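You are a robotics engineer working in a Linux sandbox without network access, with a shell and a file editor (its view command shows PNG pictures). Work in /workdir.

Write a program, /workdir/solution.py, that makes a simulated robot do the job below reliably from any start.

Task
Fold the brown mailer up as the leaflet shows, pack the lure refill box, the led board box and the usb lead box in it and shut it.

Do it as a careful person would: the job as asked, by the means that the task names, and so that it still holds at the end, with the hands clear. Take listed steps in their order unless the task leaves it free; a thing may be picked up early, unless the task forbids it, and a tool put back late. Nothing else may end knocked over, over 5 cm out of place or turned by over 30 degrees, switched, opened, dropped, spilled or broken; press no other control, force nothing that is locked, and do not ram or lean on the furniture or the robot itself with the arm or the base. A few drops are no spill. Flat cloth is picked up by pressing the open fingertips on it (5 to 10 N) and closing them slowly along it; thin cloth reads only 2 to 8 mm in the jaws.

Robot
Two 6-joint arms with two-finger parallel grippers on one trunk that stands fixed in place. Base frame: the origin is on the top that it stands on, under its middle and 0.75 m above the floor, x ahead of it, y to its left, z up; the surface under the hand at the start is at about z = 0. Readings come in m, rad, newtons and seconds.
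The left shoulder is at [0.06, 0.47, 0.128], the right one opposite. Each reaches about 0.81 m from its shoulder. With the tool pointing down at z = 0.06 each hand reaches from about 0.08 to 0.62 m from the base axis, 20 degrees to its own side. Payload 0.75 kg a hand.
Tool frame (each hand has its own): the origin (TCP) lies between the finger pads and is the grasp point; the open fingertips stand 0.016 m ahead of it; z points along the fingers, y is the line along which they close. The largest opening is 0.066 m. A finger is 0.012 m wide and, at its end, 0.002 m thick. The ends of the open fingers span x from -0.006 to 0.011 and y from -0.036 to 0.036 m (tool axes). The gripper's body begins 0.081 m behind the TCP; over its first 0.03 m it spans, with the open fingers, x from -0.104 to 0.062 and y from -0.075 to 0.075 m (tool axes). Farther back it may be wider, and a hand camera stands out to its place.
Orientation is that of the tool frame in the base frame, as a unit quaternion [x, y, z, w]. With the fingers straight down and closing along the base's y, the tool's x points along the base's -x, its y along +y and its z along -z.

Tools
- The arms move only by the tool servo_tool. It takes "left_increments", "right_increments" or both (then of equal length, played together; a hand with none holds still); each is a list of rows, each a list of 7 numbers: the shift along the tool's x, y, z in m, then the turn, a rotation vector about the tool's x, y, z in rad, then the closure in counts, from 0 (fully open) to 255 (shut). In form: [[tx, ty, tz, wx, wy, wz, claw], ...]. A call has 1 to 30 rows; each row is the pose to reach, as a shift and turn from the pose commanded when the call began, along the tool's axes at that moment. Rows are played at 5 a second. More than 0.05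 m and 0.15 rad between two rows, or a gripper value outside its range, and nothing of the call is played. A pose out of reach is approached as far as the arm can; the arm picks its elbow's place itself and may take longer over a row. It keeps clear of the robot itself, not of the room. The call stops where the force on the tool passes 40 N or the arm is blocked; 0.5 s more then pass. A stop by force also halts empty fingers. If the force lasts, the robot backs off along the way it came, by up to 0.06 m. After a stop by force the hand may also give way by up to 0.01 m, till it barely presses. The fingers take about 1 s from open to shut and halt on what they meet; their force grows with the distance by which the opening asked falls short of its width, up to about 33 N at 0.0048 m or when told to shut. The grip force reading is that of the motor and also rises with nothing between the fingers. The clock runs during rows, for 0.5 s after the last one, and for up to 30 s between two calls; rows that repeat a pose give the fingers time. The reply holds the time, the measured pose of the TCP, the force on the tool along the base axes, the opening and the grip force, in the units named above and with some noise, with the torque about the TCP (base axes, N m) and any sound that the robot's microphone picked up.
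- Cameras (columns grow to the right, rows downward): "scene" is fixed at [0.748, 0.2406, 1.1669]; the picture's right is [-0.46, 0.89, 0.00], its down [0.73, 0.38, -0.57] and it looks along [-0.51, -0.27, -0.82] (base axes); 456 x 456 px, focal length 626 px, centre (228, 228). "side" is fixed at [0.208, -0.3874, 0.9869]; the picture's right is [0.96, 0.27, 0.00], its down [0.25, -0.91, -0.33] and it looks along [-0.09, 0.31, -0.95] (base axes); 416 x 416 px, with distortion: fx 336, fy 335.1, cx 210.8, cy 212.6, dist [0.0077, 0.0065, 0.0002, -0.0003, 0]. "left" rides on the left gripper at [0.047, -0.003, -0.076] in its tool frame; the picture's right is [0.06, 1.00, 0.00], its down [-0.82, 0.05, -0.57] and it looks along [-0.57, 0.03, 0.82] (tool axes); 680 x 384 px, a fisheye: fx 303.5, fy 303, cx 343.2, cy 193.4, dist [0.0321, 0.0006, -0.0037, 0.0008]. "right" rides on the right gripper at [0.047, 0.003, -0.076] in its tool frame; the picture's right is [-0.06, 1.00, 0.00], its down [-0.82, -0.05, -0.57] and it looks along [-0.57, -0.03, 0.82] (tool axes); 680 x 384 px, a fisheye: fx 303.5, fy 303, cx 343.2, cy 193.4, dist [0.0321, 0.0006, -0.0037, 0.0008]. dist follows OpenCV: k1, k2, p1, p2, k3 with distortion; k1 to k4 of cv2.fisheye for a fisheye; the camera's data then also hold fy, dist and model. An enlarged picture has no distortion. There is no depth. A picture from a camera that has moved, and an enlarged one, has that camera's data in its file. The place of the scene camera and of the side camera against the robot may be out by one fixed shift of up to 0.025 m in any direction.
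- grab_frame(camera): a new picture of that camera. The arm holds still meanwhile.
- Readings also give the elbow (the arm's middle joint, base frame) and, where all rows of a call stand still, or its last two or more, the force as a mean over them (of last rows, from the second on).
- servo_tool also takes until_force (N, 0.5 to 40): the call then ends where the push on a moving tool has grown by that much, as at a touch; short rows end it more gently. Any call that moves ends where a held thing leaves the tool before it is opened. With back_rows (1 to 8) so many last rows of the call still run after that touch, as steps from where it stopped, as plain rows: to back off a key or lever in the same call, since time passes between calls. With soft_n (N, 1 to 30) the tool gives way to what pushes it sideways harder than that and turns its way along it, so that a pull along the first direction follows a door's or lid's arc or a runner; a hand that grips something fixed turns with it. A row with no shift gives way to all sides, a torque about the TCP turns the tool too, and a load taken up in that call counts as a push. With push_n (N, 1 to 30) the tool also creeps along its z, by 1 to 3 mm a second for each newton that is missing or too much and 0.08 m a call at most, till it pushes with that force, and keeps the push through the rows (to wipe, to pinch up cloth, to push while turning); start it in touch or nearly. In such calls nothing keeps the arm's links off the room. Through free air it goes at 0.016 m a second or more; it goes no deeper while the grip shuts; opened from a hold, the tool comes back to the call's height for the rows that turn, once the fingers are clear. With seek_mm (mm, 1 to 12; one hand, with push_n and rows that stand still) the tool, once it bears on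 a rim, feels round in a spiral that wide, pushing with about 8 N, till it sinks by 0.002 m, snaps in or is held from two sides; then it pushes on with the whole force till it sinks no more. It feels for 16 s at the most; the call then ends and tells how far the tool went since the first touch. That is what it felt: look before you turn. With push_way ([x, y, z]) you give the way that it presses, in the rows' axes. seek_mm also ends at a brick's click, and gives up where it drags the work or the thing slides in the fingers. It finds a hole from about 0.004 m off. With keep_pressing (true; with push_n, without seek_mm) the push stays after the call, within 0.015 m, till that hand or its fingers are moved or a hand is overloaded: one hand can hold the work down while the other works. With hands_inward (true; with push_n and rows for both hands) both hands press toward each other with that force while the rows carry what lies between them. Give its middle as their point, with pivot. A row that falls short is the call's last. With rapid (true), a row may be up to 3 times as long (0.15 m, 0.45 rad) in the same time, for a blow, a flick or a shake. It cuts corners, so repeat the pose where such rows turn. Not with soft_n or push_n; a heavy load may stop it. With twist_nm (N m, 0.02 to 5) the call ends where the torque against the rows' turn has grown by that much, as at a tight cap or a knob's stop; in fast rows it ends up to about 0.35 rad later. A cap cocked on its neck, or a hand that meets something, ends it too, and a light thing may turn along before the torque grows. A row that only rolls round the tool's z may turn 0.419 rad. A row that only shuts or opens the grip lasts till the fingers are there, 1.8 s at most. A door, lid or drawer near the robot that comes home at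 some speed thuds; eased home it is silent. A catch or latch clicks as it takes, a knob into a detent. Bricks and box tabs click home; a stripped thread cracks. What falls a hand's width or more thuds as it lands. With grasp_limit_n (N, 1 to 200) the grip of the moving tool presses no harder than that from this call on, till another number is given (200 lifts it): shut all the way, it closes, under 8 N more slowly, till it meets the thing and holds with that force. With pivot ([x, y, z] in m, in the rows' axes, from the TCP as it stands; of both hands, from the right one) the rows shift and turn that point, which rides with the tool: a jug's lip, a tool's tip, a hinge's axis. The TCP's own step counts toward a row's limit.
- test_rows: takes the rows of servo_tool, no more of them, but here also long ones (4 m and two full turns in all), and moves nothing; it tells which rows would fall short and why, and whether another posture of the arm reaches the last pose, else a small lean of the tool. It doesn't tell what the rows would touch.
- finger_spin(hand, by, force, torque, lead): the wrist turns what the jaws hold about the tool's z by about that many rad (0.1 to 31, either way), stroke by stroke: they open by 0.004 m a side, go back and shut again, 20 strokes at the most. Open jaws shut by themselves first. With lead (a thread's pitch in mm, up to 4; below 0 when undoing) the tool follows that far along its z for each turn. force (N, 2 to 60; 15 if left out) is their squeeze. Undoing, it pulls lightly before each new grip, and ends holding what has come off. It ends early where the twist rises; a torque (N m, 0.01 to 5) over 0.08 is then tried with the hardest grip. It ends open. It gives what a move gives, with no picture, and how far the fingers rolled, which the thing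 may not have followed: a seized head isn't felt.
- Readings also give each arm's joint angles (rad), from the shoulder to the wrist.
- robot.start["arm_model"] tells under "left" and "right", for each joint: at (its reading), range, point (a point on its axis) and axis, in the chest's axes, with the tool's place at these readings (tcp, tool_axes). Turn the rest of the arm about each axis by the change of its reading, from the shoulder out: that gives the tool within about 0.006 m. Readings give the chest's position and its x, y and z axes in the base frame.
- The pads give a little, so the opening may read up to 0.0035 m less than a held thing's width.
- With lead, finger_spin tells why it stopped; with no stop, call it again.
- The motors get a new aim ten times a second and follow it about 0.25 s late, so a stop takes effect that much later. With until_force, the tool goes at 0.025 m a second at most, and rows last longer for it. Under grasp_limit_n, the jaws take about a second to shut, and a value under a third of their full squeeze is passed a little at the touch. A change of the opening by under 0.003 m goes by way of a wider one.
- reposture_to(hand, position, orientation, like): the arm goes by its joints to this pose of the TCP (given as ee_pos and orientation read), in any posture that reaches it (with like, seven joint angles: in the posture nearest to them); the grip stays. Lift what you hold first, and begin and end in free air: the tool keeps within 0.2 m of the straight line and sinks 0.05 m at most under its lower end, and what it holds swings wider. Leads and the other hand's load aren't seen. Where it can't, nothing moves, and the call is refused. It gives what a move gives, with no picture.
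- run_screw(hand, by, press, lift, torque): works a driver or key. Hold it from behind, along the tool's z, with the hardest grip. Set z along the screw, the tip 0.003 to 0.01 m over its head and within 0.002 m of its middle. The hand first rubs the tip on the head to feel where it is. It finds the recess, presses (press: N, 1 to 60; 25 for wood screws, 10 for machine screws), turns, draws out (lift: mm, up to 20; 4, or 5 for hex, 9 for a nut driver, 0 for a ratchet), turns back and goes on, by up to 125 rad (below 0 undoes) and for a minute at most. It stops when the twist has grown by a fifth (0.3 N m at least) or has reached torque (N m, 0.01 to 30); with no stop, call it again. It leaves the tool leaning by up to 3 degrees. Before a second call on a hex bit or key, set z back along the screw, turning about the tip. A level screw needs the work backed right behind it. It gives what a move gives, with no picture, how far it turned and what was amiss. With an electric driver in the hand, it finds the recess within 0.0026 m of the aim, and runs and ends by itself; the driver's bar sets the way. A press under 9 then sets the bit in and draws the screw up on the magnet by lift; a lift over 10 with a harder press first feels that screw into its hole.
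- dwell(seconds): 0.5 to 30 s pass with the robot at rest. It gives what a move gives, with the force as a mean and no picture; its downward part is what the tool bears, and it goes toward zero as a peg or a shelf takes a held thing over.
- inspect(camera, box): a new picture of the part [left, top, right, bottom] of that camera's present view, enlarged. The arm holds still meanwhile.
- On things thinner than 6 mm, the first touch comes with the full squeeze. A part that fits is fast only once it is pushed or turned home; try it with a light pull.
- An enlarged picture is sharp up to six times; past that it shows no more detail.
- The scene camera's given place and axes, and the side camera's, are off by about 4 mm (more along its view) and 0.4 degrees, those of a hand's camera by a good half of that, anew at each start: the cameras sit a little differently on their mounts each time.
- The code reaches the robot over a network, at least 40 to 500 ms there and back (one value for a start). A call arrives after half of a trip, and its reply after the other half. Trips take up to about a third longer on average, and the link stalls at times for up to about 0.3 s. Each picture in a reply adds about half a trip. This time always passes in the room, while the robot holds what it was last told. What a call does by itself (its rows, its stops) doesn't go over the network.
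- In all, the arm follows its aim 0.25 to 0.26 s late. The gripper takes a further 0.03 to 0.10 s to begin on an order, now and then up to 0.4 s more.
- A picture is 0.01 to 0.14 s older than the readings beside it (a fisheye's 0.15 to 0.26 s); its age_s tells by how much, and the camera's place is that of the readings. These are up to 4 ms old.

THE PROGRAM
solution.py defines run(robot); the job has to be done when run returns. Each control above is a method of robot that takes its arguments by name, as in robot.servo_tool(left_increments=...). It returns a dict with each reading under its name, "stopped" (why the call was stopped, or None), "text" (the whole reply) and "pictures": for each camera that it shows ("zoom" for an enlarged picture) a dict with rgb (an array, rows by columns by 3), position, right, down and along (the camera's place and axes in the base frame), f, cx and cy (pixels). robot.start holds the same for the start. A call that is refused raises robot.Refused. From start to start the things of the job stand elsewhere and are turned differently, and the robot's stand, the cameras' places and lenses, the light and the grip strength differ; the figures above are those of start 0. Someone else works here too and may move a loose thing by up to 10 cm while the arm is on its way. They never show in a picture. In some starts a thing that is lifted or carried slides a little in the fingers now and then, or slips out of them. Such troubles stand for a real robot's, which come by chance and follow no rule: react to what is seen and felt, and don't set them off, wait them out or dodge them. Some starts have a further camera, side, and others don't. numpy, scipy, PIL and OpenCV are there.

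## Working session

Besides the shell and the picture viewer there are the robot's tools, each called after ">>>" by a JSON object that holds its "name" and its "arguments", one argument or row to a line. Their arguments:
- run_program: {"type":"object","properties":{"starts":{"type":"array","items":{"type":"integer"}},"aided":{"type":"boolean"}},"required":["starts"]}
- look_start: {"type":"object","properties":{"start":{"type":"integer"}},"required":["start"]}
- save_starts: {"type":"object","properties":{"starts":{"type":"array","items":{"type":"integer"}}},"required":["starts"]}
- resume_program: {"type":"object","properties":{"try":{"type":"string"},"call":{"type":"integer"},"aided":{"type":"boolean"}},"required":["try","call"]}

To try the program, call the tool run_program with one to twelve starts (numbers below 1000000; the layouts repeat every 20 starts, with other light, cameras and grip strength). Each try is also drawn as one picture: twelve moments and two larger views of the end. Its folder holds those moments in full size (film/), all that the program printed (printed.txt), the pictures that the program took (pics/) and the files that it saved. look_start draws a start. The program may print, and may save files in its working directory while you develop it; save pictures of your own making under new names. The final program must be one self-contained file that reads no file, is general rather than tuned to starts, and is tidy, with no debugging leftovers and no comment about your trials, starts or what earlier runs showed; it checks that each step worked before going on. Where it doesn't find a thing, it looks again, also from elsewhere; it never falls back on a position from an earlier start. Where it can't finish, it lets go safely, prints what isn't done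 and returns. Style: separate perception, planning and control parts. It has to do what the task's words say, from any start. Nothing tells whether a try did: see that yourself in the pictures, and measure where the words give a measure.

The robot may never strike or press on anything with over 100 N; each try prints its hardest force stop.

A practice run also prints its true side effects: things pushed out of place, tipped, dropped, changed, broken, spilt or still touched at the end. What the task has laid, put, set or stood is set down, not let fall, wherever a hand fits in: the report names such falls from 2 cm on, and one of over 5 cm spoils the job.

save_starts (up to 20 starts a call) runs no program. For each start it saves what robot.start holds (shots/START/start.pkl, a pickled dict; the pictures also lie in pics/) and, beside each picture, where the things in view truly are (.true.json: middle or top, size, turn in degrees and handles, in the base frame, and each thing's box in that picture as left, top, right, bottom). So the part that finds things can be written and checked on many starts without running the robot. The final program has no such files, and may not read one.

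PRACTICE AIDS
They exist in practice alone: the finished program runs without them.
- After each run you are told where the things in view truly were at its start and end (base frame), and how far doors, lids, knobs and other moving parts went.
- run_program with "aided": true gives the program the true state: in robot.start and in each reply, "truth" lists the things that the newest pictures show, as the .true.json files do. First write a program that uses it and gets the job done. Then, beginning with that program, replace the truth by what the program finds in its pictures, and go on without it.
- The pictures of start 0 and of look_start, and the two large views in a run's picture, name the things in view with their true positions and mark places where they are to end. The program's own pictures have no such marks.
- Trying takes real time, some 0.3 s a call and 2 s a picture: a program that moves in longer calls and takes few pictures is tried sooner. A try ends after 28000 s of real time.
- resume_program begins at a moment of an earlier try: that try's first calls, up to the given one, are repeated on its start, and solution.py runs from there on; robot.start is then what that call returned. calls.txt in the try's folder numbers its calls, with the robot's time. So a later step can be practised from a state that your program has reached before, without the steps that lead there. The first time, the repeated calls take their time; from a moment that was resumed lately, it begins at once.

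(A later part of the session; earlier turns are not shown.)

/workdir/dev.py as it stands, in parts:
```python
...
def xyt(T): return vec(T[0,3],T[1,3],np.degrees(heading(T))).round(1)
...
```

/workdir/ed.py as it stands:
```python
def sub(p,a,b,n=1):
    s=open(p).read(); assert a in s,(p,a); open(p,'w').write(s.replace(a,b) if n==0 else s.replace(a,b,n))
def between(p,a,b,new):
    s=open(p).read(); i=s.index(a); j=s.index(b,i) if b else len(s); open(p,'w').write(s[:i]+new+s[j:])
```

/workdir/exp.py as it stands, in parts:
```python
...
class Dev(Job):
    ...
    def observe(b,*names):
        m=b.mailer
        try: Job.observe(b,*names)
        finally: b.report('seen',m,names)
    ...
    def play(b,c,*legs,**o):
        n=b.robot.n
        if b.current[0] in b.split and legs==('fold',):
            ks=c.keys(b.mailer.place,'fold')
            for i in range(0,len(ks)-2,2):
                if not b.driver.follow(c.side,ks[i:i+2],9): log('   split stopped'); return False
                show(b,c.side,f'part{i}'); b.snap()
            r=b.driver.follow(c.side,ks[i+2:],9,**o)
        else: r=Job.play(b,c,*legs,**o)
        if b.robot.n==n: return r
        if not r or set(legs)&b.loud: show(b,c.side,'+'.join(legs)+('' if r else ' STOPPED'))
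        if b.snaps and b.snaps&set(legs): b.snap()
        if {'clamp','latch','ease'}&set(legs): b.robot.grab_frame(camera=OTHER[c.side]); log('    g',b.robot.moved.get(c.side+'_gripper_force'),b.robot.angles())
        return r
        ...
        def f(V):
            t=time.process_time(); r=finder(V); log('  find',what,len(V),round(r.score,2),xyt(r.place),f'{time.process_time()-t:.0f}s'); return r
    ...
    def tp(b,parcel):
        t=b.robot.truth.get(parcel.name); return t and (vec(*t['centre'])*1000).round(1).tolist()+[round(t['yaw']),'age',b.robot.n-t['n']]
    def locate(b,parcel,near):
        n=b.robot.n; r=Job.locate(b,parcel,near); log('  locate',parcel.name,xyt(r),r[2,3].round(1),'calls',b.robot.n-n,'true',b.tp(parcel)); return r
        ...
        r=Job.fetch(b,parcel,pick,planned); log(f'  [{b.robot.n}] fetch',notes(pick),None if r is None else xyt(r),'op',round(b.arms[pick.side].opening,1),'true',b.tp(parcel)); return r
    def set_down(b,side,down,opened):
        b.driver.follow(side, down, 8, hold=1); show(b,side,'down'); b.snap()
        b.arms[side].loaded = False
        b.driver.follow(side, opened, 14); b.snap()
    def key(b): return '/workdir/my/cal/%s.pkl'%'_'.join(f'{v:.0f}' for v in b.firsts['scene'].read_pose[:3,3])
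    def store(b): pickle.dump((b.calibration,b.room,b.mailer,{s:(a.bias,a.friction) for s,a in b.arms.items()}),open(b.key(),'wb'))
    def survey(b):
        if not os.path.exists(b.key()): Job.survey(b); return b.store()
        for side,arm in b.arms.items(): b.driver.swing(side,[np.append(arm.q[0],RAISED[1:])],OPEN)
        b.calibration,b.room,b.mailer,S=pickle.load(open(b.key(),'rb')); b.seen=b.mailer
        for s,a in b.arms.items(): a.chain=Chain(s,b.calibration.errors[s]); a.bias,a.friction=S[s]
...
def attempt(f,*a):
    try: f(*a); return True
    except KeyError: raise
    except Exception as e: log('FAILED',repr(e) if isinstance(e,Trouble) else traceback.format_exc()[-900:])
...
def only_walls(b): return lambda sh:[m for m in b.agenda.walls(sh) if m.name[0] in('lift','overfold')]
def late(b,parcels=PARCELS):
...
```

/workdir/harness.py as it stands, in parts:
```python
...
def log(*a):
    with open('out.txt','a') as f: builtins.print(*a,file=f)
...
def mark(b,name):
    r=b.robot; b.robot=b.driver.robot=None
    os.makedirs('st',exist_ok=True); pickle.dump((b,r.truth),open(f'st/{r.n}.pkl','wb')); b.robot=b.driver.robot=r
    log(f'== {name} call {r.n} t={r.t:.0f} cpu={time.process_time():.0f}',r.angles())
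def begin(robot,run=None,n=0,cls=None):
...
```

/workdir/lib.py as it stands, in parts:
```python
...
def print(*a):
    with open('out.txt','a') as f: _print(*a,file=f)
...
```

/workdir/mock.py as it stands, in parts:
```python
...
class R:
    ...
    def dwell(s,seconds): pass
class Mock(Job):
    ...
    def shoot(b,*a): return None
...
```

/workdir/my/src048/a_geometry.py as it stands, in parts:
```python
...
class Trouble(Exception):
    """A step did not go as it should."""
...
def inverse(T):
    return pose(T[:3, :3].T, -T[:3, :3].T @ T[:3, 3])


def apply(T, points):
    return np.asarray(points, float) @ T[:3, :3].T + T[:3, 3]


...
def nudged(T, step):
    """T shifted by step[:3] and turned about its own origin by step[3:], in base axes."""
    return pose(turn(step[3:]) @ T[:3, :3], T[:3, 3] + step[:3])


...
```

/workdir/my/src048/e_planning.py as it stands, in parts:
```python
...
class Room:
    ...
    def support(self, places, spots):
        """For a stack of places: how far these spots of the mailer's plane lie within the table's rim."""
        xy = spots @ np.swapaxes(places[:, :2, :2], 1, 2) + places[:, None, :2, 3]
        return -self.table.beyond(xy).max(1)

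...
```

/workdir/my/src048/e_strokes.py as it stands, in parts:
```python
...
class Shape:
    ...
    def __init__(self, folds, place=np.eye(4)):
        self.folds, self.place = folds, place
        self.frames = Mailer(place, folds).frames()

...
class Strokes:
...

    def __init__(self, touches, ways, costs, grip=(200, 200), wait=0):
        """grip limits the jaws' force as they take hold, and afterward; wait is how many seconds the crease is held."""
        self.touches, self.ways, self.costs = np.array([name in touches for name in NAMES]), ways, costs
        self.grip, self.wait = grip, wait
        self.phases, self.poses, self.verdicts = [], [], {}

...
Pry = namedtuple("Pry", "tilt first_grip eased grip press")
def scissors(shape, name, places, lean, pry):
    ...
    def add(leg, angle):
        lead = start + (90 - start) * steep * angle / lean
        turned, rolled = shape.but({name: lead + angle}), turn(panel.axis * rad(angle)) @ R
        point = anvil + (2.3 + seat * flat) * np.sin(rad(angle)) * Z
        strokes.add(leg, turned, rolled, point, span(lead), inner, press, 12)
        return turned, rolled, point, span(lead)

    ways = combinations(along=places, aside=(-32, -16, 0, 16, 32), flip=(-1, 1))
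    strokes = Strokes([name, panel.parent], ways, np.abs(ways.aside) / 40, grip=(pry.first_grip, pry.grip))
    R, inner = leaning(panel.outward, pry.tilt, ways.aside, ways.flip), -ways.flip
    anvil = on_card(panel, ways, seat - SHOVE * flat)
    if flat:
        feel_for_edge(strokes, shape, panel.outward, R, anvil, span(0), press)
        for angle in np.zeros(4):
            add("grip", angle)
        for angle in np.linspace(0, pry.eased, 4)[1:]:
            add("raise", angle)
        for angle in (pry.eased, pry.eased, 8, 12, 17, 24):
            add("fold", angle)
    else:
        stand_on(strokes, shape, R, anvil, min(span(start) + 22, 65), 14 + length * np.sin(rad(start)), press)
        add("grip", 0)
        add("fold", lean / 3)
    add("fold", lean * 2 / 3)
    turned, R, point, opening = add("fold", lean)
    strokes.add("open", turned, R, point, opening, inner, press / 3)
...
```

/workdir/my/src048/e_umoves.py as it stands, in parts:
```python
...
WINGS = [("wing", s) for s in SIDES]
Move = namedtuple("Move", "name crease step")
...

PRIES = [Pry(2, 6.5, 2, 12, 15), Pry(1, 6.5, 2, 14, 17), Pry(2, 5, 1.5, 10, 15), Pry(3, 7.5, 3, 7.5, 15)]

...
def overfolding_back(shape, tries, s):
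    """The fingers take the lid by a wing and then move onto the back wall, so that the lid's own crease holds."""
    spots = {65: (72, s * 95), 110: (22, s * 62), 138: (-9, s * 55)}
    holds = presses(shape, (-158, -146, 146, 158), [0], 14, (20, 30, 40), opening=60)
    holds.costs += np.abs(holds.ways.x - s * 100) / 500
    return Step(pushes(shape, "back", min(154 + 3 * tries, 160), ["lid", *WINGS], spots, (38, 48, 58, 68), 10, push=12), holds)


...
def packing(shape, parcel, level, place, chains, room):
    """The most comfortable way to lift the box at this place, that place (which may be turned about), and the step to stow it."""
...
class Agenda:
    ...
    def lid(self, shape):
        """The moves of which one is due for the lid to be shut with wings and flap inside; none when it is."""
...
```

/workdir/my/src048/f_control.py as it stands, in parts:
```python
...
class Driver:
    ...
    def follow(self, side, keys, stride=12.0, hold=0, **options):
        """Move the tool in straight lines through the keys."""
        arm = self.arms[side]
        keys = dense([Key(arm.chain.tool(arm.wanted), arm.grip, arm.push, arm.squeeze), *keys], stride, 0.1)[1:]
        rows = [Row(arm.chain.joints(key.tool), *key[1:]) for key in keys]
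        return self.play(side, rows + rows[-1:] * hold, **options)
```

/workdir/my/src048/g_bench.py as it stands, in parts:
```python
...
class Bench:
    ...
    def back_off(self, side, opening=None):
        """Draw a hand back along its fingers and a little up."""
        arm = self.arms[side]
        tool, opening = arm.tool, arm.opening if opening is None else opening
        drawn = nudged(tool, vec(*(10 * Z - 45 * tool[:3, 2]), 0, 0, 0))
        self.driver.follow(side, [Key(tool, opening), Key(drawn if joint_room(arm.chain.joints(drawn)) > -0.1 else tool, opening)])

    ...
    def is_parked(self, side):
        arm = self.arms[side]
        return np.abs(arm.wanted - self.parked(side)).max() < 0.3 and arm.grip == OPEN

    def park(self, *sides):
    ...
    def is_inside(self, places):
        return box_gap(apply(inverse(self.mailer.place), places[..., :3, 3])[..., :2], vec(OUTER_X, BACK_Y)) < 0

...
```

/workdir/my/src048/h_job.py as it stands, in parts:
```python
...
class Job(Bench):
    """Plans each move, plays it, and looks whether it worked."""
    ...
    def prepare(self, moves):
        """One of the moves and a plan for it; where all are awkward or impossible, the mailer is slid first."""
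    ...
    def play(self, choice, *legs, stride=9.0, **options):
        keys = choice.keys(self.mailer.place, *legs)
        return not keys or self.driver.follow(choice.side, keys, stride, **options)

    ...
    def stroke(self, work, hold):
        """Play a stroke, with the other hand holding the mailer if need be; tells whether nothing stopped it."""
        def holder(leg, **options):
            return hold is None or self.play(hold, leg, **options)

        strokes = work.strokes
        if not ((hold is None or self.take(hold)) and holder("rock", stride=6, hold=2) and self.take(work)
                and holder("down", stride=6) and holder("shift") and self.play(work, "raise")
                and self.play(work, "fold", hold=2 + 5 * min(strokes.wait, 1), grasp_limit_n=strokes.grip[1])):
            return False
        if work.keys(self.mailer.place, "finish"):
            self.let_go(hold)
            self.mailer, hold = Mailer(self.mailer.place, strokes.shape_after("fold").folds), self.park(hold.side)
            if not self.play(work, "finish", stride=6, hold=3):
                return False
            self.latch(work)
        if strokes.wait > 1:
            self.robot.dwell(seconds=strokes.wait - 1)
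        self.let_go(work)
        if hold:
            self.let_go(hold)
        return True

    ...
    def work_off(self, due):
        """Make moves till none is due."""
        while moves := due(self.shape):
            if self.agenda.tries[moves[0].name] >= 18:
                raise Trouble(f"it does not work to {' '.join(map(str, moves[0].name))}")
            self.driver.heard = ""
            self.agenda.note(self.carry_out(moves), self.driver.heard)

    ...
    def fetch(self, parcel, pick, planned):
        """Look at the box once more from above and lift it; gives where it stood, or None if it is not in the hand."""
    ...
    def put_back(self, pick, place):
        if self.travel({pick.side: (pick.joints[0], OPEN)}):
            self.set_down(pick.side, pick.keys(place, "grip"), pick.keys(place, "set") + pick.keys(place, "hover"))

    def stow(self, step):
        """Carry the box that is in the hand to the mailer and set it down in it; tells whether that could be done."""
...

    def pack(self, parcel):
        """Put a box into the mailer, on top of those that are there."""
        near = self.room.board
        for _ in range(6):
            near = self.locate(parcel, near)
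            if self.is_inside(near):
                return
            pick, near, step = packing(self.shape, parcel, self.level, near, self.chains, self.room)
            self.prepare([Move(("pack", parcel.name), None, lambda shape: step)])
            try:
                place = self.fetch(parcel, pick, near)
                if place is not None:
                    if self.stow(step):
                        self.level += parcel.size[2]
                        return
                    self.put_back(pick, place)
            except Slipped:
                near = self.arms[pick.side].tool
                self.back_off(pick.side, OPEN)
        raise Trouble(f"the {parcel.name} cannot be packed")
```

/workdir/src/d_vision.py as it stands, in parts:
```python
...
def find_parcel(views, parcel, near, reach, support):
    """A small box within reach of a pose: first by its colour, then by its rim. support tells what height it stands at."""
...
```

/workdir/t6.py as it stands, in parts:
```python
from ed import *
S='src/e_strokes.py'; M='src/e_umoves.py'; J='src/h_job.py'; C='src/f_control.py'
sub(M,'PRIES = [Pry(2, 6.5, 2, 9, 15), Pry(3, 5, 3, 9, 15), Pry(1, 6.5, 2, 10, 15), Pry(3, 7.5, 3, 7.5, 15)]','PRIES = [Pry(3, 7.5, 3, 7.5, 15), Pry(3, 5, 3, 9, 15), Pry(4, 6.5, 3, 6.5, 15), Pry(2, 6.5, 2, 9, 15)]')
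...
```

```bash
cd /workdir; cat > my/p2.py <<'EOF'
import sys; sys.path.insert(0,'/workdir')
from ed import *
S='src/e_strokes.py'; U='src/e_umoves.py'; J='src/h_job.py'
sub(S,'''    def __init__(self, touches, ways, costs, grip=(200, 200), wait=0):
        """grip limits the jaws' force as they take hold, and afterward; wait is how many seconds the crease is held."""''','''    def __init__(self, touches, ways, costs, grip=(200, 200), wait=0, stride=9.0):
        """grip limits the jaws' force as they take hold, and afterward; wait is how many seconds the crease is held.

        stride is how far the tool goes in one row while it folds.
        """''')
sub(S,'self.grip, self.wait = grip, wait','self.grip, self.wait, self.stride = grip, wait, stride')
sub(S,'grip=(pry.first_grip, pry.grip))','grip=(pry.first_grip, pry.grip), stride=0.75 if flat else 9 if steep else 2.5)')
sub(S,'''        for angle in (pry.eased, pry.eased, 8, 12, 17, 24):''','''        for angle in (pry.eased, pry.eased, pry.eased, 8, 16, 24):''')
sub(U,'PRIES = [Pry(2, 6.5, 2, 12, 15), Pry(1, 6.5, 2, 14, 17), Pry(2, 5, 1.5, 10, 15), Pry(3, 7.5, 3, 7.5, 15)]','PRIES = [Pry(3, 7.5, 2, 10, 20), Pry(2, 7.5, 2, 13, 20), Pry(3, 6.5, 2, 9, 17), Pry(1, 6.5, 2, 16, 22)]')
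sub(U,'min(154 + 3 * tries, 160), ["lid", *WINGS], spots, (38, 48, 58, 68), 10, push=12)','min(151 + 4 * tries, 160), ["lid", *WINGS], spots, (38, 48, 58, 68), 10, push=11)')
sub(J,'''self.play(work, "fold", hold=2 + 5 * min(strokes.wait, 1), grasp_limit_n=strokes.grip[1])):''','''self.play(work, "fold", stride=strokes.stride, hold=2 + 5 * min(strokes.wait, 1), grasp_limit_n=strokes.grip[1])):''')
between(J,'    def pack(self, parcel):',None,'''    def shows(self, side, parcel, near):
        """Whether this hand's camera shows the box close to a pose, in the mailer."""
        found = find_parcel([self.shoot(side)], parcel, near, 32, self.support)
        return found.score > 0.7 * SPOTTED and self.is_inside(found.place)

    def pack(self, parcel):
        """Put a box into the mailer, on top of those that are there."""
        near = self.room.board
        for _ in range(6):
            near = self.locate(parcel, near)
            if self.is_inside(near):
                break
            pick, near, step = packing(self.shape, parcel, self.level, near, self.chains, self.room)
            self.prepare([Move(("pack", parcel.name), None, lambda shape: step)])
            try:
                place = self.fetch(parcel, pick, near)
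                if place is None:
                    continue
                if not self.stow(step):
                    self.put_back(pick, place)
                    continue
                near = self.mailer.place
                if self.shows(pick.side, parcel, near):
                    break
            except Slipped:
                near = self.arms[pick.side].tool
                self.back_off(pick.side, OPEN)
        else:
            raise Trouble(f"the {parcel.name} cannot be packed")
        self.level += parcel.size[2]

    # ---- The whole ----

    def raise_walls(self):
        self.work_off(self.agenda.walls)

    def shut(self):
        """Shut the lid, and see that it stays so with the hands clear."""
        for _ in range(4):
            self.work_off(self.agenda.lid)
            self.park(*SHOULDERS)
            self.robot.dwell(seconds=5)
            self.observe("lid")
            if not self.agenda.lid(self.shape):
                return
        raise Trouble("the lid does not stay shut")

    def stand_down(self):
        """Set down what a hand still carries, open both hands and draw them up."""
        for side, arm in self.arms.items():
            with contextlib.suppress(Trouble, self.robot.Refused):
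                if arm.loaded:
                    tool = arm.tool
                    low = nudged(tool, vec(0, 0, self.support(tool[None])[0] + 5 - apply(tool, TIP * Z)[2], 0, 0, 0))
                    self.set_down(side, [Key(low, arm.grip, squeeze=OPEN)], [Key(low, OPEN), Key(tool, OPEN)])
                if self.room and not self.is_parked(side):
                    self.back_off(side, OPEN)
        if self.room:
            with contextlib.suppress(Trouble, self.robot.Refused):
                self.park(*SHOULDERS)


def run(robot):
    job = Job(robot)
    steps = [("find the things", job.survey), ("fold up the mailer's walls", job.raise_walls),
             *((f"pack the {parcel.name}", functools.partial(job.pack, parcel)) for parcel in PARCELS),
             ("shut the mailer", job.shut)]
    while steps:
        try:
            steps[0][1]()
        except (Trouble, robot.Refused) as trouble:
            job.stand_down()
            print(f"Stopped: {trouble}. Not done: {'; '.join(name for name, _ in steps)}.")
            return
        del steps[0]
    print("The mailer is folded up, packed and shut.")
''')
sub('exp.py','''    def set_down(b,side,down,opened):''','''    def shows(b,side,parcel,near):
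        v=b.shoot(side); f=find_parcel([v],parcel,near,32,b.support); pickle.dump((v,near,b.level,b.mailer),open(f'p{b.robot.n}.pkl','wb'))
        log('  shows',round(f.score,2),xyt(inverse(near)@f.place),'true',b.tp(parcel)); return True
    def set_down(b,side,down,opened):''')
sub('exp.py',"""            r=b.driver.follow(c.side,ks[i+2:],9,**o)""","""            r=b.driver.follow(c.side,ks[i+2:],**o)""")
EOF
python3 my/p2.py; cat harness.py | head -90; cat mock.py | head -70; (timeout 200 python3 mock.py 8 2>&1 | tail -5)
```

```text
"""dev harness: from harness import *; b=begin(robot[,run,n]); mark(b,name)"""
import os
os.environ.setdefault('OMP_NUM_THREADS','1')
from dev import *
import dev,builtins,time,traceback
def log(*a):
    with open('out.txt','a') as f: builtins.print(*a,file=f)
dev.print=log
def short(n): return ''.join(w[0] for w in n.split()).upper()
def self_heard(r): return {k:v for k,v in r.items() if 'sound' in k or 'hear' in k or 'micro' in k}
class Spy:
    def __init__(s,robot,n=0):
        s.robot=robot; s.start=robot.start; s.Refused=robot.Refused; s.n=n; s.truth={}; s.see(robot.start); s.t=robot.start.get('time',0); s.verbose=True; s.until=s.t+1500; s.real=time.time()+3600
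    def see(s,r):
        for t in s.truth.values(): t['old']=True
        for t in r.get('truth',[]): s.truth[t['name'].replace('brown mailer ','')]=dict(t,n=s.n)
    def __getattr__(s,name):
        def f(**k):
            if s.t>s.until or time.time()>s.real: raise KeyError('dev: budget used up')
            s.n+=1; r=s.last=getattr(s.robot,name)(**k); s.see(r); s.t=r.get('time',s.t)
            if name=='reposture_to': log('   anchor',s.n,k['hand'],(vec(*r[k['hand']+'_ee_pos'])-k['position'])*1000)
            if name in('servo_tool','dwell'):
                s.moved=r
                ex=[l for l in r['text'].split('\n') if not l.startswith(('time','left_','right_','chest','left joints','right joints','stops so far'))]
                if self_heard(r): log('   HEARD',s.n,self_heard(r))
                if ex: log('   TEXT',s.n,[e[:170] for e in ex])
            return r
        return f
    def angles(s):
        if 'brown mailer' not in s.truth: return ''
        m=s.truth['brown mailer']
        return '| '+' '.join(f"{short(n)}={t['now']:.0f}{'?' if t.get('n',0)<s.n-3 else ''}" for n,t in sorted(s.truth.items()) if 'now' in t and abs(t['now'])>1.5)+f" | {[round(1000*c) for c in m['centre']]} {m['yaw']:.0f} t{m['tilt']}"
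def mark(b,name):
    r=b.robot; b.robot=b.driver.robot=None
    os.makedirs('st',exist_ok=True); pickle.dump((b,r.truth),open(f'st/{r.n}.pkl','wb')); b.robot=b.driver.robot=r
    log(f'== {name} call {r.n} t={r.t:.0f} cpu={time.process_time():.0f}',r.angles())
def begin(robot,run=None,n=0,cls=None):
    r=Spy(robot,n)
    if run is None: return (cls or Bench)(r)
    b,tr=pickle.load(open(glob.glob(f'/workdir/runs/{run}*/st/{n}.pkl')[0],'rb')); r.truth={**tr,**r.truth}
    b.robot=b.driver.robot=r
    if cls: b.__class__=cls
    for a in b.arms.values():
        a.__dict__.setdefault('boldness',1.0); a.__dict__.setdefault('adrift',False)
    b.agenda.__dict__.setdefault('clicked',set())
    return b
def keep(b,v,name,m=None,k=1):
    cv2.imwrite(name+'.png',overlay(v,m,k) if m else v.rgb[:,:,::-1].astype(np.uint8)); pickle.dump((v,b.mailer,dict(b.robot.truth)),open(name+'.pkl','wb'))
def snap(b,name,cam='scene',at=(0,20,40),r=190):
    v=b.shoot(cam,apply(b.mailer.place,at),r); keep(b,v,name); return v
def show(b,side,tag='',finger=0):
    a=b.arms[side]; M=b.mailer.place; T=a.tool
    log(f'[{b.robot.n}] {tag} {side[0]} tip',apply(inverse(M)@T,(0,finger*a.opening/2,TIP)).round(1),'err',(M[:3,:3].T@(T[:3,3]-a.chain.tool(a.wanted)[:3,3])).round(1),'F',(M[:3,:3].T@a.force).round(0),'op',round(a.opening,1))
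def plan(b,strokes,holds=None):
    t=time.process_time(); strokes=list(strokes); holds=list(holds) if holds else None
    r=choose(strokes,holds,b.chains,b.room,b.mailer.place)
    if r is None: log('NO PLAN',[len(reachable(strokes,c,b.mailer.place)) for c in b.chains.values()],sum(bool(s.sound) for s in strokes)); raise Trouble('no plan')
    for c in r:
        if c: log('  plan',c.side,round(c.cost,2),c.stroke.notes,round(time.process_time()-t,1))
    return r
def stepwise(b,c,cuts,tag='',finger=0,stride=10.):
    keys=c.stroke.placed(b.mailer.place); b.travel(c.side,c.joints[0],keys[0].opening); i=1
    for j in list(cuts)+[len(keys)]:
        ok=b.driver.follow(c.side,keys[i:j],stride); show(b,c.side,f'{tag}{j-1}',finger); i=j
        if not ok: return False
    return True
LONG={'front':'front wall','back':'back wall','lid':'lid','tuck':'tuck flap','front ear':'front ear','back ear':'back ear','wing':'lid wing','outer':'outer wall','top':'wall top','inner':'inner wall'}
def tname(n): return LONG[n] if isinstance(n,str) else ('left ','right ')[n[1]>0]+LONG[n[0]]
def true_folds(b):
    for c in b.fixed: b.robot.grab_frame(camera=c)
    b.mailer=b.mailer.folded({n:rad(b.robot.truth[tname(n)]['now']) for n in CREASES if tname(n) in b.robot.truth}); log('  truth',b.robot.angles())
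"""offline: plan the whole job on ideal kinematics.  python3 mock.py 0 1 2"""
from exp import *
import exp,harness,sys
exp.log=harness.log=dev.print=log=builtins.print
ROOMS={**pickle.load(open('my/rooms0.pkl','rb')),**pickle.load(open('my/rooms1.pkl','rb'))}
class FakeDriver(Driver):
    def __init__(s,robot):
        Driver.__init__(s,robot); s.t=0
    def play(s,side,rows,free=False,**o):
        a=s.arms[side]; c=a.commands(rows,o.get('rapid')); s.t+=.2*len(c)+.8; a.command=c[-1][1]
        if joint_room(np.array([r.q for r in rows])).min()<-.15: log('   OUT OF RANGE',side)
        a.aim=a.read_q=rows[-1].q; a.grip,a.push,a.squeeze=rows[-1][1:]; a.opening=a.grip; return True
class R:
    n=0; Refused=KeyError
    def __init__(s,k): s.start=pickle.load(open(f'shots/{k}/start.pkl','rb'))
    def dwell(s,seconds): pass
class Mock(Job):
    def __init__(b,k):
        Job.__init__(b,R(k)); b.driver=FakeDriver(b.robot); b.arms=b.driver.arms; T=truth_of(k); b.T=T
        b.mailer=b.seen=Mailer(tpose(T['brown mailer'])); b.room=Room(b.mailer.place,tpose(T['spares board']) if 'spares board' in T else ROOMS[k][0],ROOMS[k][1],b.first_hands); b.slid=0; b.costs=[]
        for s in SHOULDERS: b.driver.swing(s,[b.parked(s)],OPEN)
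    def glance(b,*a): b.seen=b.mailer; b.driver.t+=1; return True
    def observe(b,*a): b.park(*SHOULDERS); b.seen=b.mailer
    def locate(b,p,near):
        if p.name in b.T: return pose(p=12*Z)@tpose(b.T[p.name])@planar(0,0,np.pi/2)
        return pose(p=12*Z)@b.room.board@planar(0,88*(PARCELS.index(p)-1),np.pi/2)
    def shoot(b,*a): return None
    def prepare(b,moves):
        t=time.process_time(); mv,p=Job.prepare(b,moves); b.costs.append(round(p.cost,1))
        if V: log(' plan',mv.name,round(p.cost,2),*[notes(c) for c in p[1:] if c],f'{time.process_time()-t:.0f}s t={b.driver.t:.0f}')
        return mv,p
    def slide(b,grip,places):
        b.slid+=1
        if V: log(' slide',notes(grip),xyt(places[0]),'->',xyt(places[-1]),len(places))
        Job.slide(b,grip,places)
    def travel(b,goals,*a):
        t=time.process_time(); r=Job.travel(b,goals,*a)
        if not r and V: log('  no travel',list(goals),a,round(time.process_time()-t))
        return r
V=os.environ.get('V')
def fake_finder(): dev.find_parcel=lambda views,parcel,near,*a: Found(1,near)
def save(b,f):
    r=b.robot; b.robot=b.driver.robot=None; fs=b.firsts; b.firsts=None; pickle.dump(b.__dict__,open(f,'wb')); b.robot=b.driver.robot=r; b.firsts=fs
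def load(k,tag):
    b=Mock(k); r,fs=b.robot,b.firsts; b.__dict__.update(pickle.load(open(f'my/m{k}{tag}.pkl','rb'))); b.robot=b.driver.robot=r; b.firsts=fs; return b
if __name__=='__main__':
  import mock
  for k in map(int,sys.argv[1:]):
    b=mock.Mock(k); t=time.process_time(); r='ok'
    fake_finder()
    try:
        b.work_off(b.agenda.walls); save(b,f'my/m{k}w.pkl'); b.costs.append(f'|{b.slid}|')
        for p in PARCELS: b.pack(p)
        b.costs.append(f'|{b.slid}|'); b.work_off(b.agenda.lid)
    except Trouble as e: r='TROUBLE '+str(e)+' | '+believed(b.mailer)
    save(b,f'my/m{k}.pkl')
    log(k,r,xyt(b.mailer.place),'slides',b.slid,f'sim {b.driver.t:.0f} cpu {time.process_time()-t:.0f}',*b.costs,flush=True)
8 ok [386. -76.  71.] slides 8 sim 792 cpu 46 0.2 0.3 0.6 0.0 0.7 1.6 1.5 1.2 0.8 0.7 1.0 0.7 0.3 0.0 0.0 0.4 0.0 0.0 |3| 0.0 0.0 0.0 |5| 0.1 0.1 1.0 0.3
```

```bash
cd /workdir; cat > solution.py <<EOF
import sys; sys.path.insert(0,'/workdir')
from exp import *
@guarded
def run(robot):
    full=abs(robot.start['pictures']['scene']['position'][0]+0.3807)<.002
    b=begin(robot,cls=Dev); b.robot.real=$(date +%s)+3400; b.survey(); mark(b,'cal')
    b.patience={('lift','front'):14,('lift','back'):3,'roll':2,'fold':3,'seat':2,'close':2}; b.robot.until=1700
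    if full:
        b.snaps={'finish'}
        attempt(b.work_off,b.agenda.walls); b.stuck=None; late(b)
    else:
        dev.folding_tuck=bare_tuck
        b.work_off(only_walls(b)); late(b)
EOF
```

```text
(no output)
```

>>> {"name": "run_program", "arguments": {
  "starts": [8,4,22],
  "aided": true
}}

```text
start 8: the program ran to its end; ended at 787 s after 353 calls; force stops 0; side effects: none; picture: runs/049_start8/film.png
truly, at the start (base frame, m): brown mailer middle [0.206, -0.016, 0.002], turned -109.0 degrees; lure refill box middle [0.133, -0.321, 0.02], turned -94.0 degrees; brown mailer inside top [0.21, -0.018, 0.003], turned -109.0 degrees; led board box middle [0.221, -0.322, 0.02], turned -91.0 degrees; usb lead box middle [0.309, -0.322, 0.021], turned -87.0 degrees; spares board middle [0.221, -0.322, 0.006], turned -91.0 degrees; brown mailer right lid wing middle [0.338, -0.172, 0.002], turned to 0.0 degrees (shut 90.0, open 0.0); brown mailer right back ear middle [0.251, -0.153, 0.002], turned to 0.0 degrees (shut 90.0, open 0.0); brown mailer right inner wall middle [0.143, -0.2, 0.002], turned to 0.0 degrees (shut 90.0, open 0.0); brown mailer left inner wall middle [0.269, 0.167, 0.002], turned to 0.0 degrees (shut 90.0, open 0.0); brown mailer right wall top middle [0.154, -0.168, 0.002], turned to 0.0 degrees (shut 90.0, open 0.0); brown mailer right outer wall middle [0.166, -0.135, 0.002], turned to -0.0 degrees (shut 90.0, open 0.0); brown mailer left wall top middle [0.258, 0.135, 0.002], turned to 0.0 degrees (shut 90.0, open 0.0); brown mailer lid middle [0.371, -0.073, 0.002], turned to -0.0 degrees (shut 90.0, open 0.0); brown mailer tuck flap middle [0.449, -0.099, 0.002], turned to -0.0 degrees (shut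 90.0, open 0.0); brown mailer back wall middle [0.29, -0.045, 0.002], turned to -0.0 degrees (shut 90.0, open 0.0)
truly, at the end (base frame, m): brown mailer middle [0.315, 0.037, 0.002], turned 103.0 degrees; lure refill box middle [0.133, -0.322, 0.02], turned -94.0 degrees; brown mailer inside top [0.311, 0.036, 0.003], turned 103.0 degrees; led board box middle [0.221, -0.323, 0.02], turned -91.0 degrees; usb lead box middle [0.309, -0.324, 0.021], turned -87.0 degrees; spares board middle [0.221, -0.324, 0.006], turned -91.0 degrees; brown mailer left lid wing middle [0.283, -0.078, 0.12], turned to 1.3 degrees (shut 90.0, open 0.0); brown mailer tuck flap middle [0.26, 0.024, 0.202], turned to 0.0 degrees (shut 90.0, open 0.0); brown mailer right lid wing middle [0.237, 0.127, 0.12], turned to 0.7 degrees (shut 90.0, open 0.0); brown mailer lid middle [0.26, 0.024, 0.12], turned to 0.3 degrees (shut 90.0, open 0.0)
truly, parts that move: brown mailer right lid wing turns from 90 (shut) to 0 (open) degrees: 0 at the start, -1.1 to 6.2 on the way, 0.7 at the end; brown mailer right back ear turns from 90 (shut) to 0 (open) degrees: 0 at the start, -52.1 to 167.9 on the way, 89.5 at the end; brown mailer right inner wall turns from 90 (shut) to 0 (open) degrees: 0 at the start, 0 to 109.2 on the way, 99.2 at the end; brown mailer left inner wall turns from 90 (shut) to 0 (open) degrees: 0 at the start, -0.5 to 109.1 on the way, 99.3 at the end; brown mailer right wall top turns from 90 (shut) to 0 (open) degrees: 0 at the start, -0.1 to 99 on the way, 80 at the end; brown mailer right outer wall turns from 90 (shut) to 0 (open) degrees: -0 at the start, -0.1 to 90.3 on the way, 89.6 at the end; brown mailer left wall top turns from 90 (shut) to 0 (open) degrees: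 0 at the start, -1.3 to 98.3 on the way, 79.9 at the end; brown mailer lid turns from 90 (shut) to 0 (open) degrees: -0 at the start, -0.1 to 8 on the way, 0.3 at the end

start 4: the program ran to its end; ended at 600 s after 241 calls; force stops 3, the hardest at 43 N; side effects: lure box is still touched; picture: runs/049_start4/film.png
truly, at the start (base frame, m): brown mailer middle [0.269, -0.15, 0.002], turned 112.0 degrees; lure refill box middle [0.355, 0.206, 0.02], turned 37.0 degrees; brown mailer inside top [0.265, -0.152, 0.003], turned 112.0 degrees; led board box middle [0.298, 0.272, 0.02], turned 40.0 degrees; usb lead box middle [0.241, 0.339, 0.021], turned 44.0 degrees; brown mailer front wall middle [0.35, -0.117, 0.002], turned to 0.0 degrees (shut 90.0, open 0.0); brown mailer right front ear middle [0.305, -0.011, 0.002], turned to -0.0 degrees (shut 90.0, open 0.0); brown mailer right outer wall middle [0.221, -0.035, 0.002], turned to -0.0 degrees (shut 90.0, open 0.0); brown mailer right wall top middle [0.208, -0.002, 0.002], turned to 0.0 degrees (shut 90.0, open 0.0); brown mailer left front ear middle [0.392, -0.224, 0.002], turned to -0.0 degrees (shut 90.0, open 0.0); brown mailer right inner wall middle [0.195, 0.029, 0.002], turned to 0.0 degrees (shut 90.0, open 0.0); brown mailer right back ear middle [0.145, -0.077, 0.002], turned to 0.0 degrees (shut 90.0, open 0.0); brown mailer back wall middle [0.187, -0.184, 0.002], turned to -0.0 degrees (shut 90.0, open 0.0); brown mailer left outer wall middle [0.316, -0.266, 0.002], turned to -0.0 degrees (shut 90.0, open 0.0); brown mailer left wall top middle [0.329, -0.298, 0.002], turned to 0.0 degrees (shut 90.0, open 0.0); spares board middle [0.298, 0.272, 0.006],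 turned 40.0 degrees
truly, at the end (base frame, m): brown mailer middle [0.208, -0.011, 0.002], turned -61.0 degrees; lure refill box middle [0.109, 0.33, 0.36], turned -73.0 degrees; brown mailer inside top [0.212, -0.009, 0.003], turned -61.0 degrees; led board box middle [0.298, 0.272, 0.02], turned 40.0 degrees; usb lead box middle [0.241, 0.339, 0.021], turned 44.0 degrees; brown mailer left lid wing middle [0.206, 0.108, 0.12], turned to 0.5 degrees (shut 90.0, open 0.0); brown mailer tuck flap middle [0.257, 0.016, 0.202], turned to 0.0 degrees (shut 90.0, open 0.0); brown mailer right front ear middle [0.204, -0.145, 0.029], turned to -10.6 degrees (shut 90.0, open 0.0); brown mailer left inner wall middle [0.113, 0.158, 0.002], turned to -0.0 degrees (shut 90.0, open 0.0); brown mailer right lid wing middle [0.309, -0.075, 0.12], turned to 0.5 degrees (shut 90.0, open 0.0); brown mailer left back ear middle [0.212, 0.12, 0.032], turned to -26.7 degrees (shut 90.0, open 0.0); spares board middle [0.298, 0.272, 0.006], turned 40.0 degrees; brown mailer left wall top middle [0.13, 0.128, 0.002], turned to -0.0 degrees (shut 90.0, open 0.0); brown mailer lid middle [0.258, 0.016, 0.12], turned to 0.2 degrees (shut 90.0, open 0.0); brown mailer left outer wall middle [0.147, 0.098, 0.002], turned to 0.0 degrees (shut 90.0, open 0.0); brown mailer left front ear middle [0.092, 0.054, 0.029], turned to -10.6 degrees (shut 90.0, open 0.0)
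truly, parts that move: brown mailer front wall turns from 90 (shut) to 0 (open) degrees: 0 at the start, 0 to 148.3 on the way, 74 at the end; brown mailer right front ear turns from 90 (shut) to 0 (open) degrees: -0 at the start, -27.8 to 0.1 on the way, -10.6 at the end; brown mailer right outer wall turns from 90 (shut) to 0 (open) degrees: -0 at the start, -0.3 to 1 on the way, 0.3 at the end; brown mailer right wall top turns from 90 (shut) to 0 (open) degrees: 0 at the start, -1.1 to 0.7 on the way, -0.9 at the end; brown mailer left front ear turns from 90 (shut) to 0 (open) degrees: -0 at the start, -27.8 to 0.1 on the way, -10.6 at the end; brown mailer right inner wall turns from 90 (shut) to 0 (open) degrees: 0 at the start, -0.1 to 1.3 on the way, 1.3 at the end; brown mailer right back ear turns from 90 (shut) to 0 (open) degrees: 0 at the start, -56 to 0.6 on the way, -26.8 at the end; brown mailer back wall turns from 90 (shut) to 0 (open) degrees: -0 at the start, -0.3 to 155.8 on the way, 89.8 at the end

start 22: the program ran to its end; ended at 417 s after 219 calls; force stops 1, the hardest at 49 N; side effects: lure box is still touched; picture: runs/049_start22/film.png
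truly, at the start (base frame, m): brown mailer middle [0.231, 0.008, 0.002], turned -130.0 degrees; lure refill box middle [0.451, -0.34, 0.02], turned 81.0 degrees; brown mailer inside top [0.234, 0.006, 0.003], turned -130.0 degrees; led board box middle [0.363, -0.331, 0.02], turned 84.0 degrees; usb lead box middle [0.276, -0.323, 0.021], turned 88.0 degrees; brown mailer back wall middle [0.299, -0.048, 0.002], turned to -0.0 degrees (shut 90.0, open 0.0); brown mailer left back ear middle [0.371, 0.041, 0.002], turned to 0.0 degrees (shut 90.0, open 0.0); brown mailer left outer wall middle [0.311, 0.104, 0.002], turned to -0.0 degrees (shut 90.0, open 0.0); brown mailer lid middle [0.366, -0.103, 0.002], turned to -0.0 degrees (shut 90.0, open 0.0); brown mailer right back ear middle [0.225, -0.136, 0.002], turned to 0.0 degrees (shut 90.0, open 0.0); brown mailer front wall middle [0.164, 0.064, 0.002], turned to 0.0 degrees (shut 90.0, open 0.0); brown mailer left lid wing middle [0.433, -0.022, 0.002], turned to 0.0 degrees (shut 90.0, open 0.0); brown mailer left wall top middle [0.333, 0.131, 0.002], turned to 0.0 degrees (shut 90.0, open 0.0); brown mailer right outer wall middle [0.151, -0.088, 0.002], turned to -0.0 degrees (shut 90.0, open 0.0); brown mailer left front ear middle [0.238, 0.152, 0.002], turned to -0.0 degrees (shut 90.0, open 0.0); brown mailer right lid wing middle [0.299, -0.184, 0.002], turned to 0.0 degrees (shut 90.0, open 0.0)
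truly, at the end (base frame, m): brown mailer middle [0.275, 0.058, 0.002], turned -65.0 degrees; lure refill box middle [0.128, -0.319, 0.349], turned 67.0 degrees; brown mailer inside top [0.278, 0.06, 0.003], turned -65.0 degrees; led board box middle [0.363, -0.331, 0.02], turned 84.0 degrees; usb lead box middle [0.276, -0.323, 0.021], turned 88.0 degrees; brown mailer left lid wing middle [0.275, 0.175, 0.12], turned to 0.8 degrees (shut 90.0, open 0.0); brown mailer tuck flap middle [0.317, 0.078, 0.202], turned to 0.0 degrees (shut 90.0, open 0.0); brown mailer left inner wall middle [0.191, 0.233, 0.002], turned to 0.0 degrees (shut 90.0, open 0.0); brown mailer left front ear middle [0.167, 0.134, 0.03], turned to -1.2 degrees (shut 90.0, open 0.0); brown mailer left wall top middle [0.206, 0.202, 0.002], turned to -0.0 degrees (shut 90.0, open 0.0); brown mailer left back ear middle [0.287, 0.188, 0.032], turned to -28.0 degrees (shut 90.0, open 0.0); brown mailer lid middle [0.32, 0.08, 0.119], turned to -0.0 degrees (shut 90.0, open 0.0); brown mailer left outer wall middle [0.221, 0.171, 0.002], turned to 0.1 degrees (shut 90.0, open 0.0); spares board middle [0.363, -0.331, 0.006], turned 84.0 degrees; brown mailer right front ear middle [0.265, -0.074, 0.031], turned to -1.3 degrees (shut 90.0, open 0.0)
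truly, parts that move: brown mailer back wall turns from 90 (shut) to 0 (open) degrees: -0 at the start, -0.5 to 155.7 on the way, 92.8 at the end; brown mailer left back ear turns from 90 (shut) to 0 (open) degrees: 0 at the start, -56.4 to 1.1 on the way, -28 at the end; brown mailer left outer wall turns from 90 (shut) to 0 (open) degrees: -0 at the start, -0 to 1.4 on the way, 0.1 at the end; brown mailer lid turns from 90 (shut) to 0 (open) degrees: -0 at the start, -3.4 to 8.4 on the way, -0 at the end; brown mailer right back ear turns from 90 (shut) to 0 (open) degrees: 0 at the start, -56.4 to 0.4 on the way, -28 at the end; brown mailer front wall turns from 90 (shut) to 0 (open) degrees: 0 at the start, 0 to 143.5 on the way, 74.8 at the end; brown mailer left lid wing turns from 90 (shut) to 0 (open) degrees: 0 at the start, 0 to 4.8 on the way, 0.8 at the end; brown mailer left wall top turns from 90 (shut) to 0 (open) degrees: 0 at the start, -0.1 to 0 on the way, -0 at the end
```

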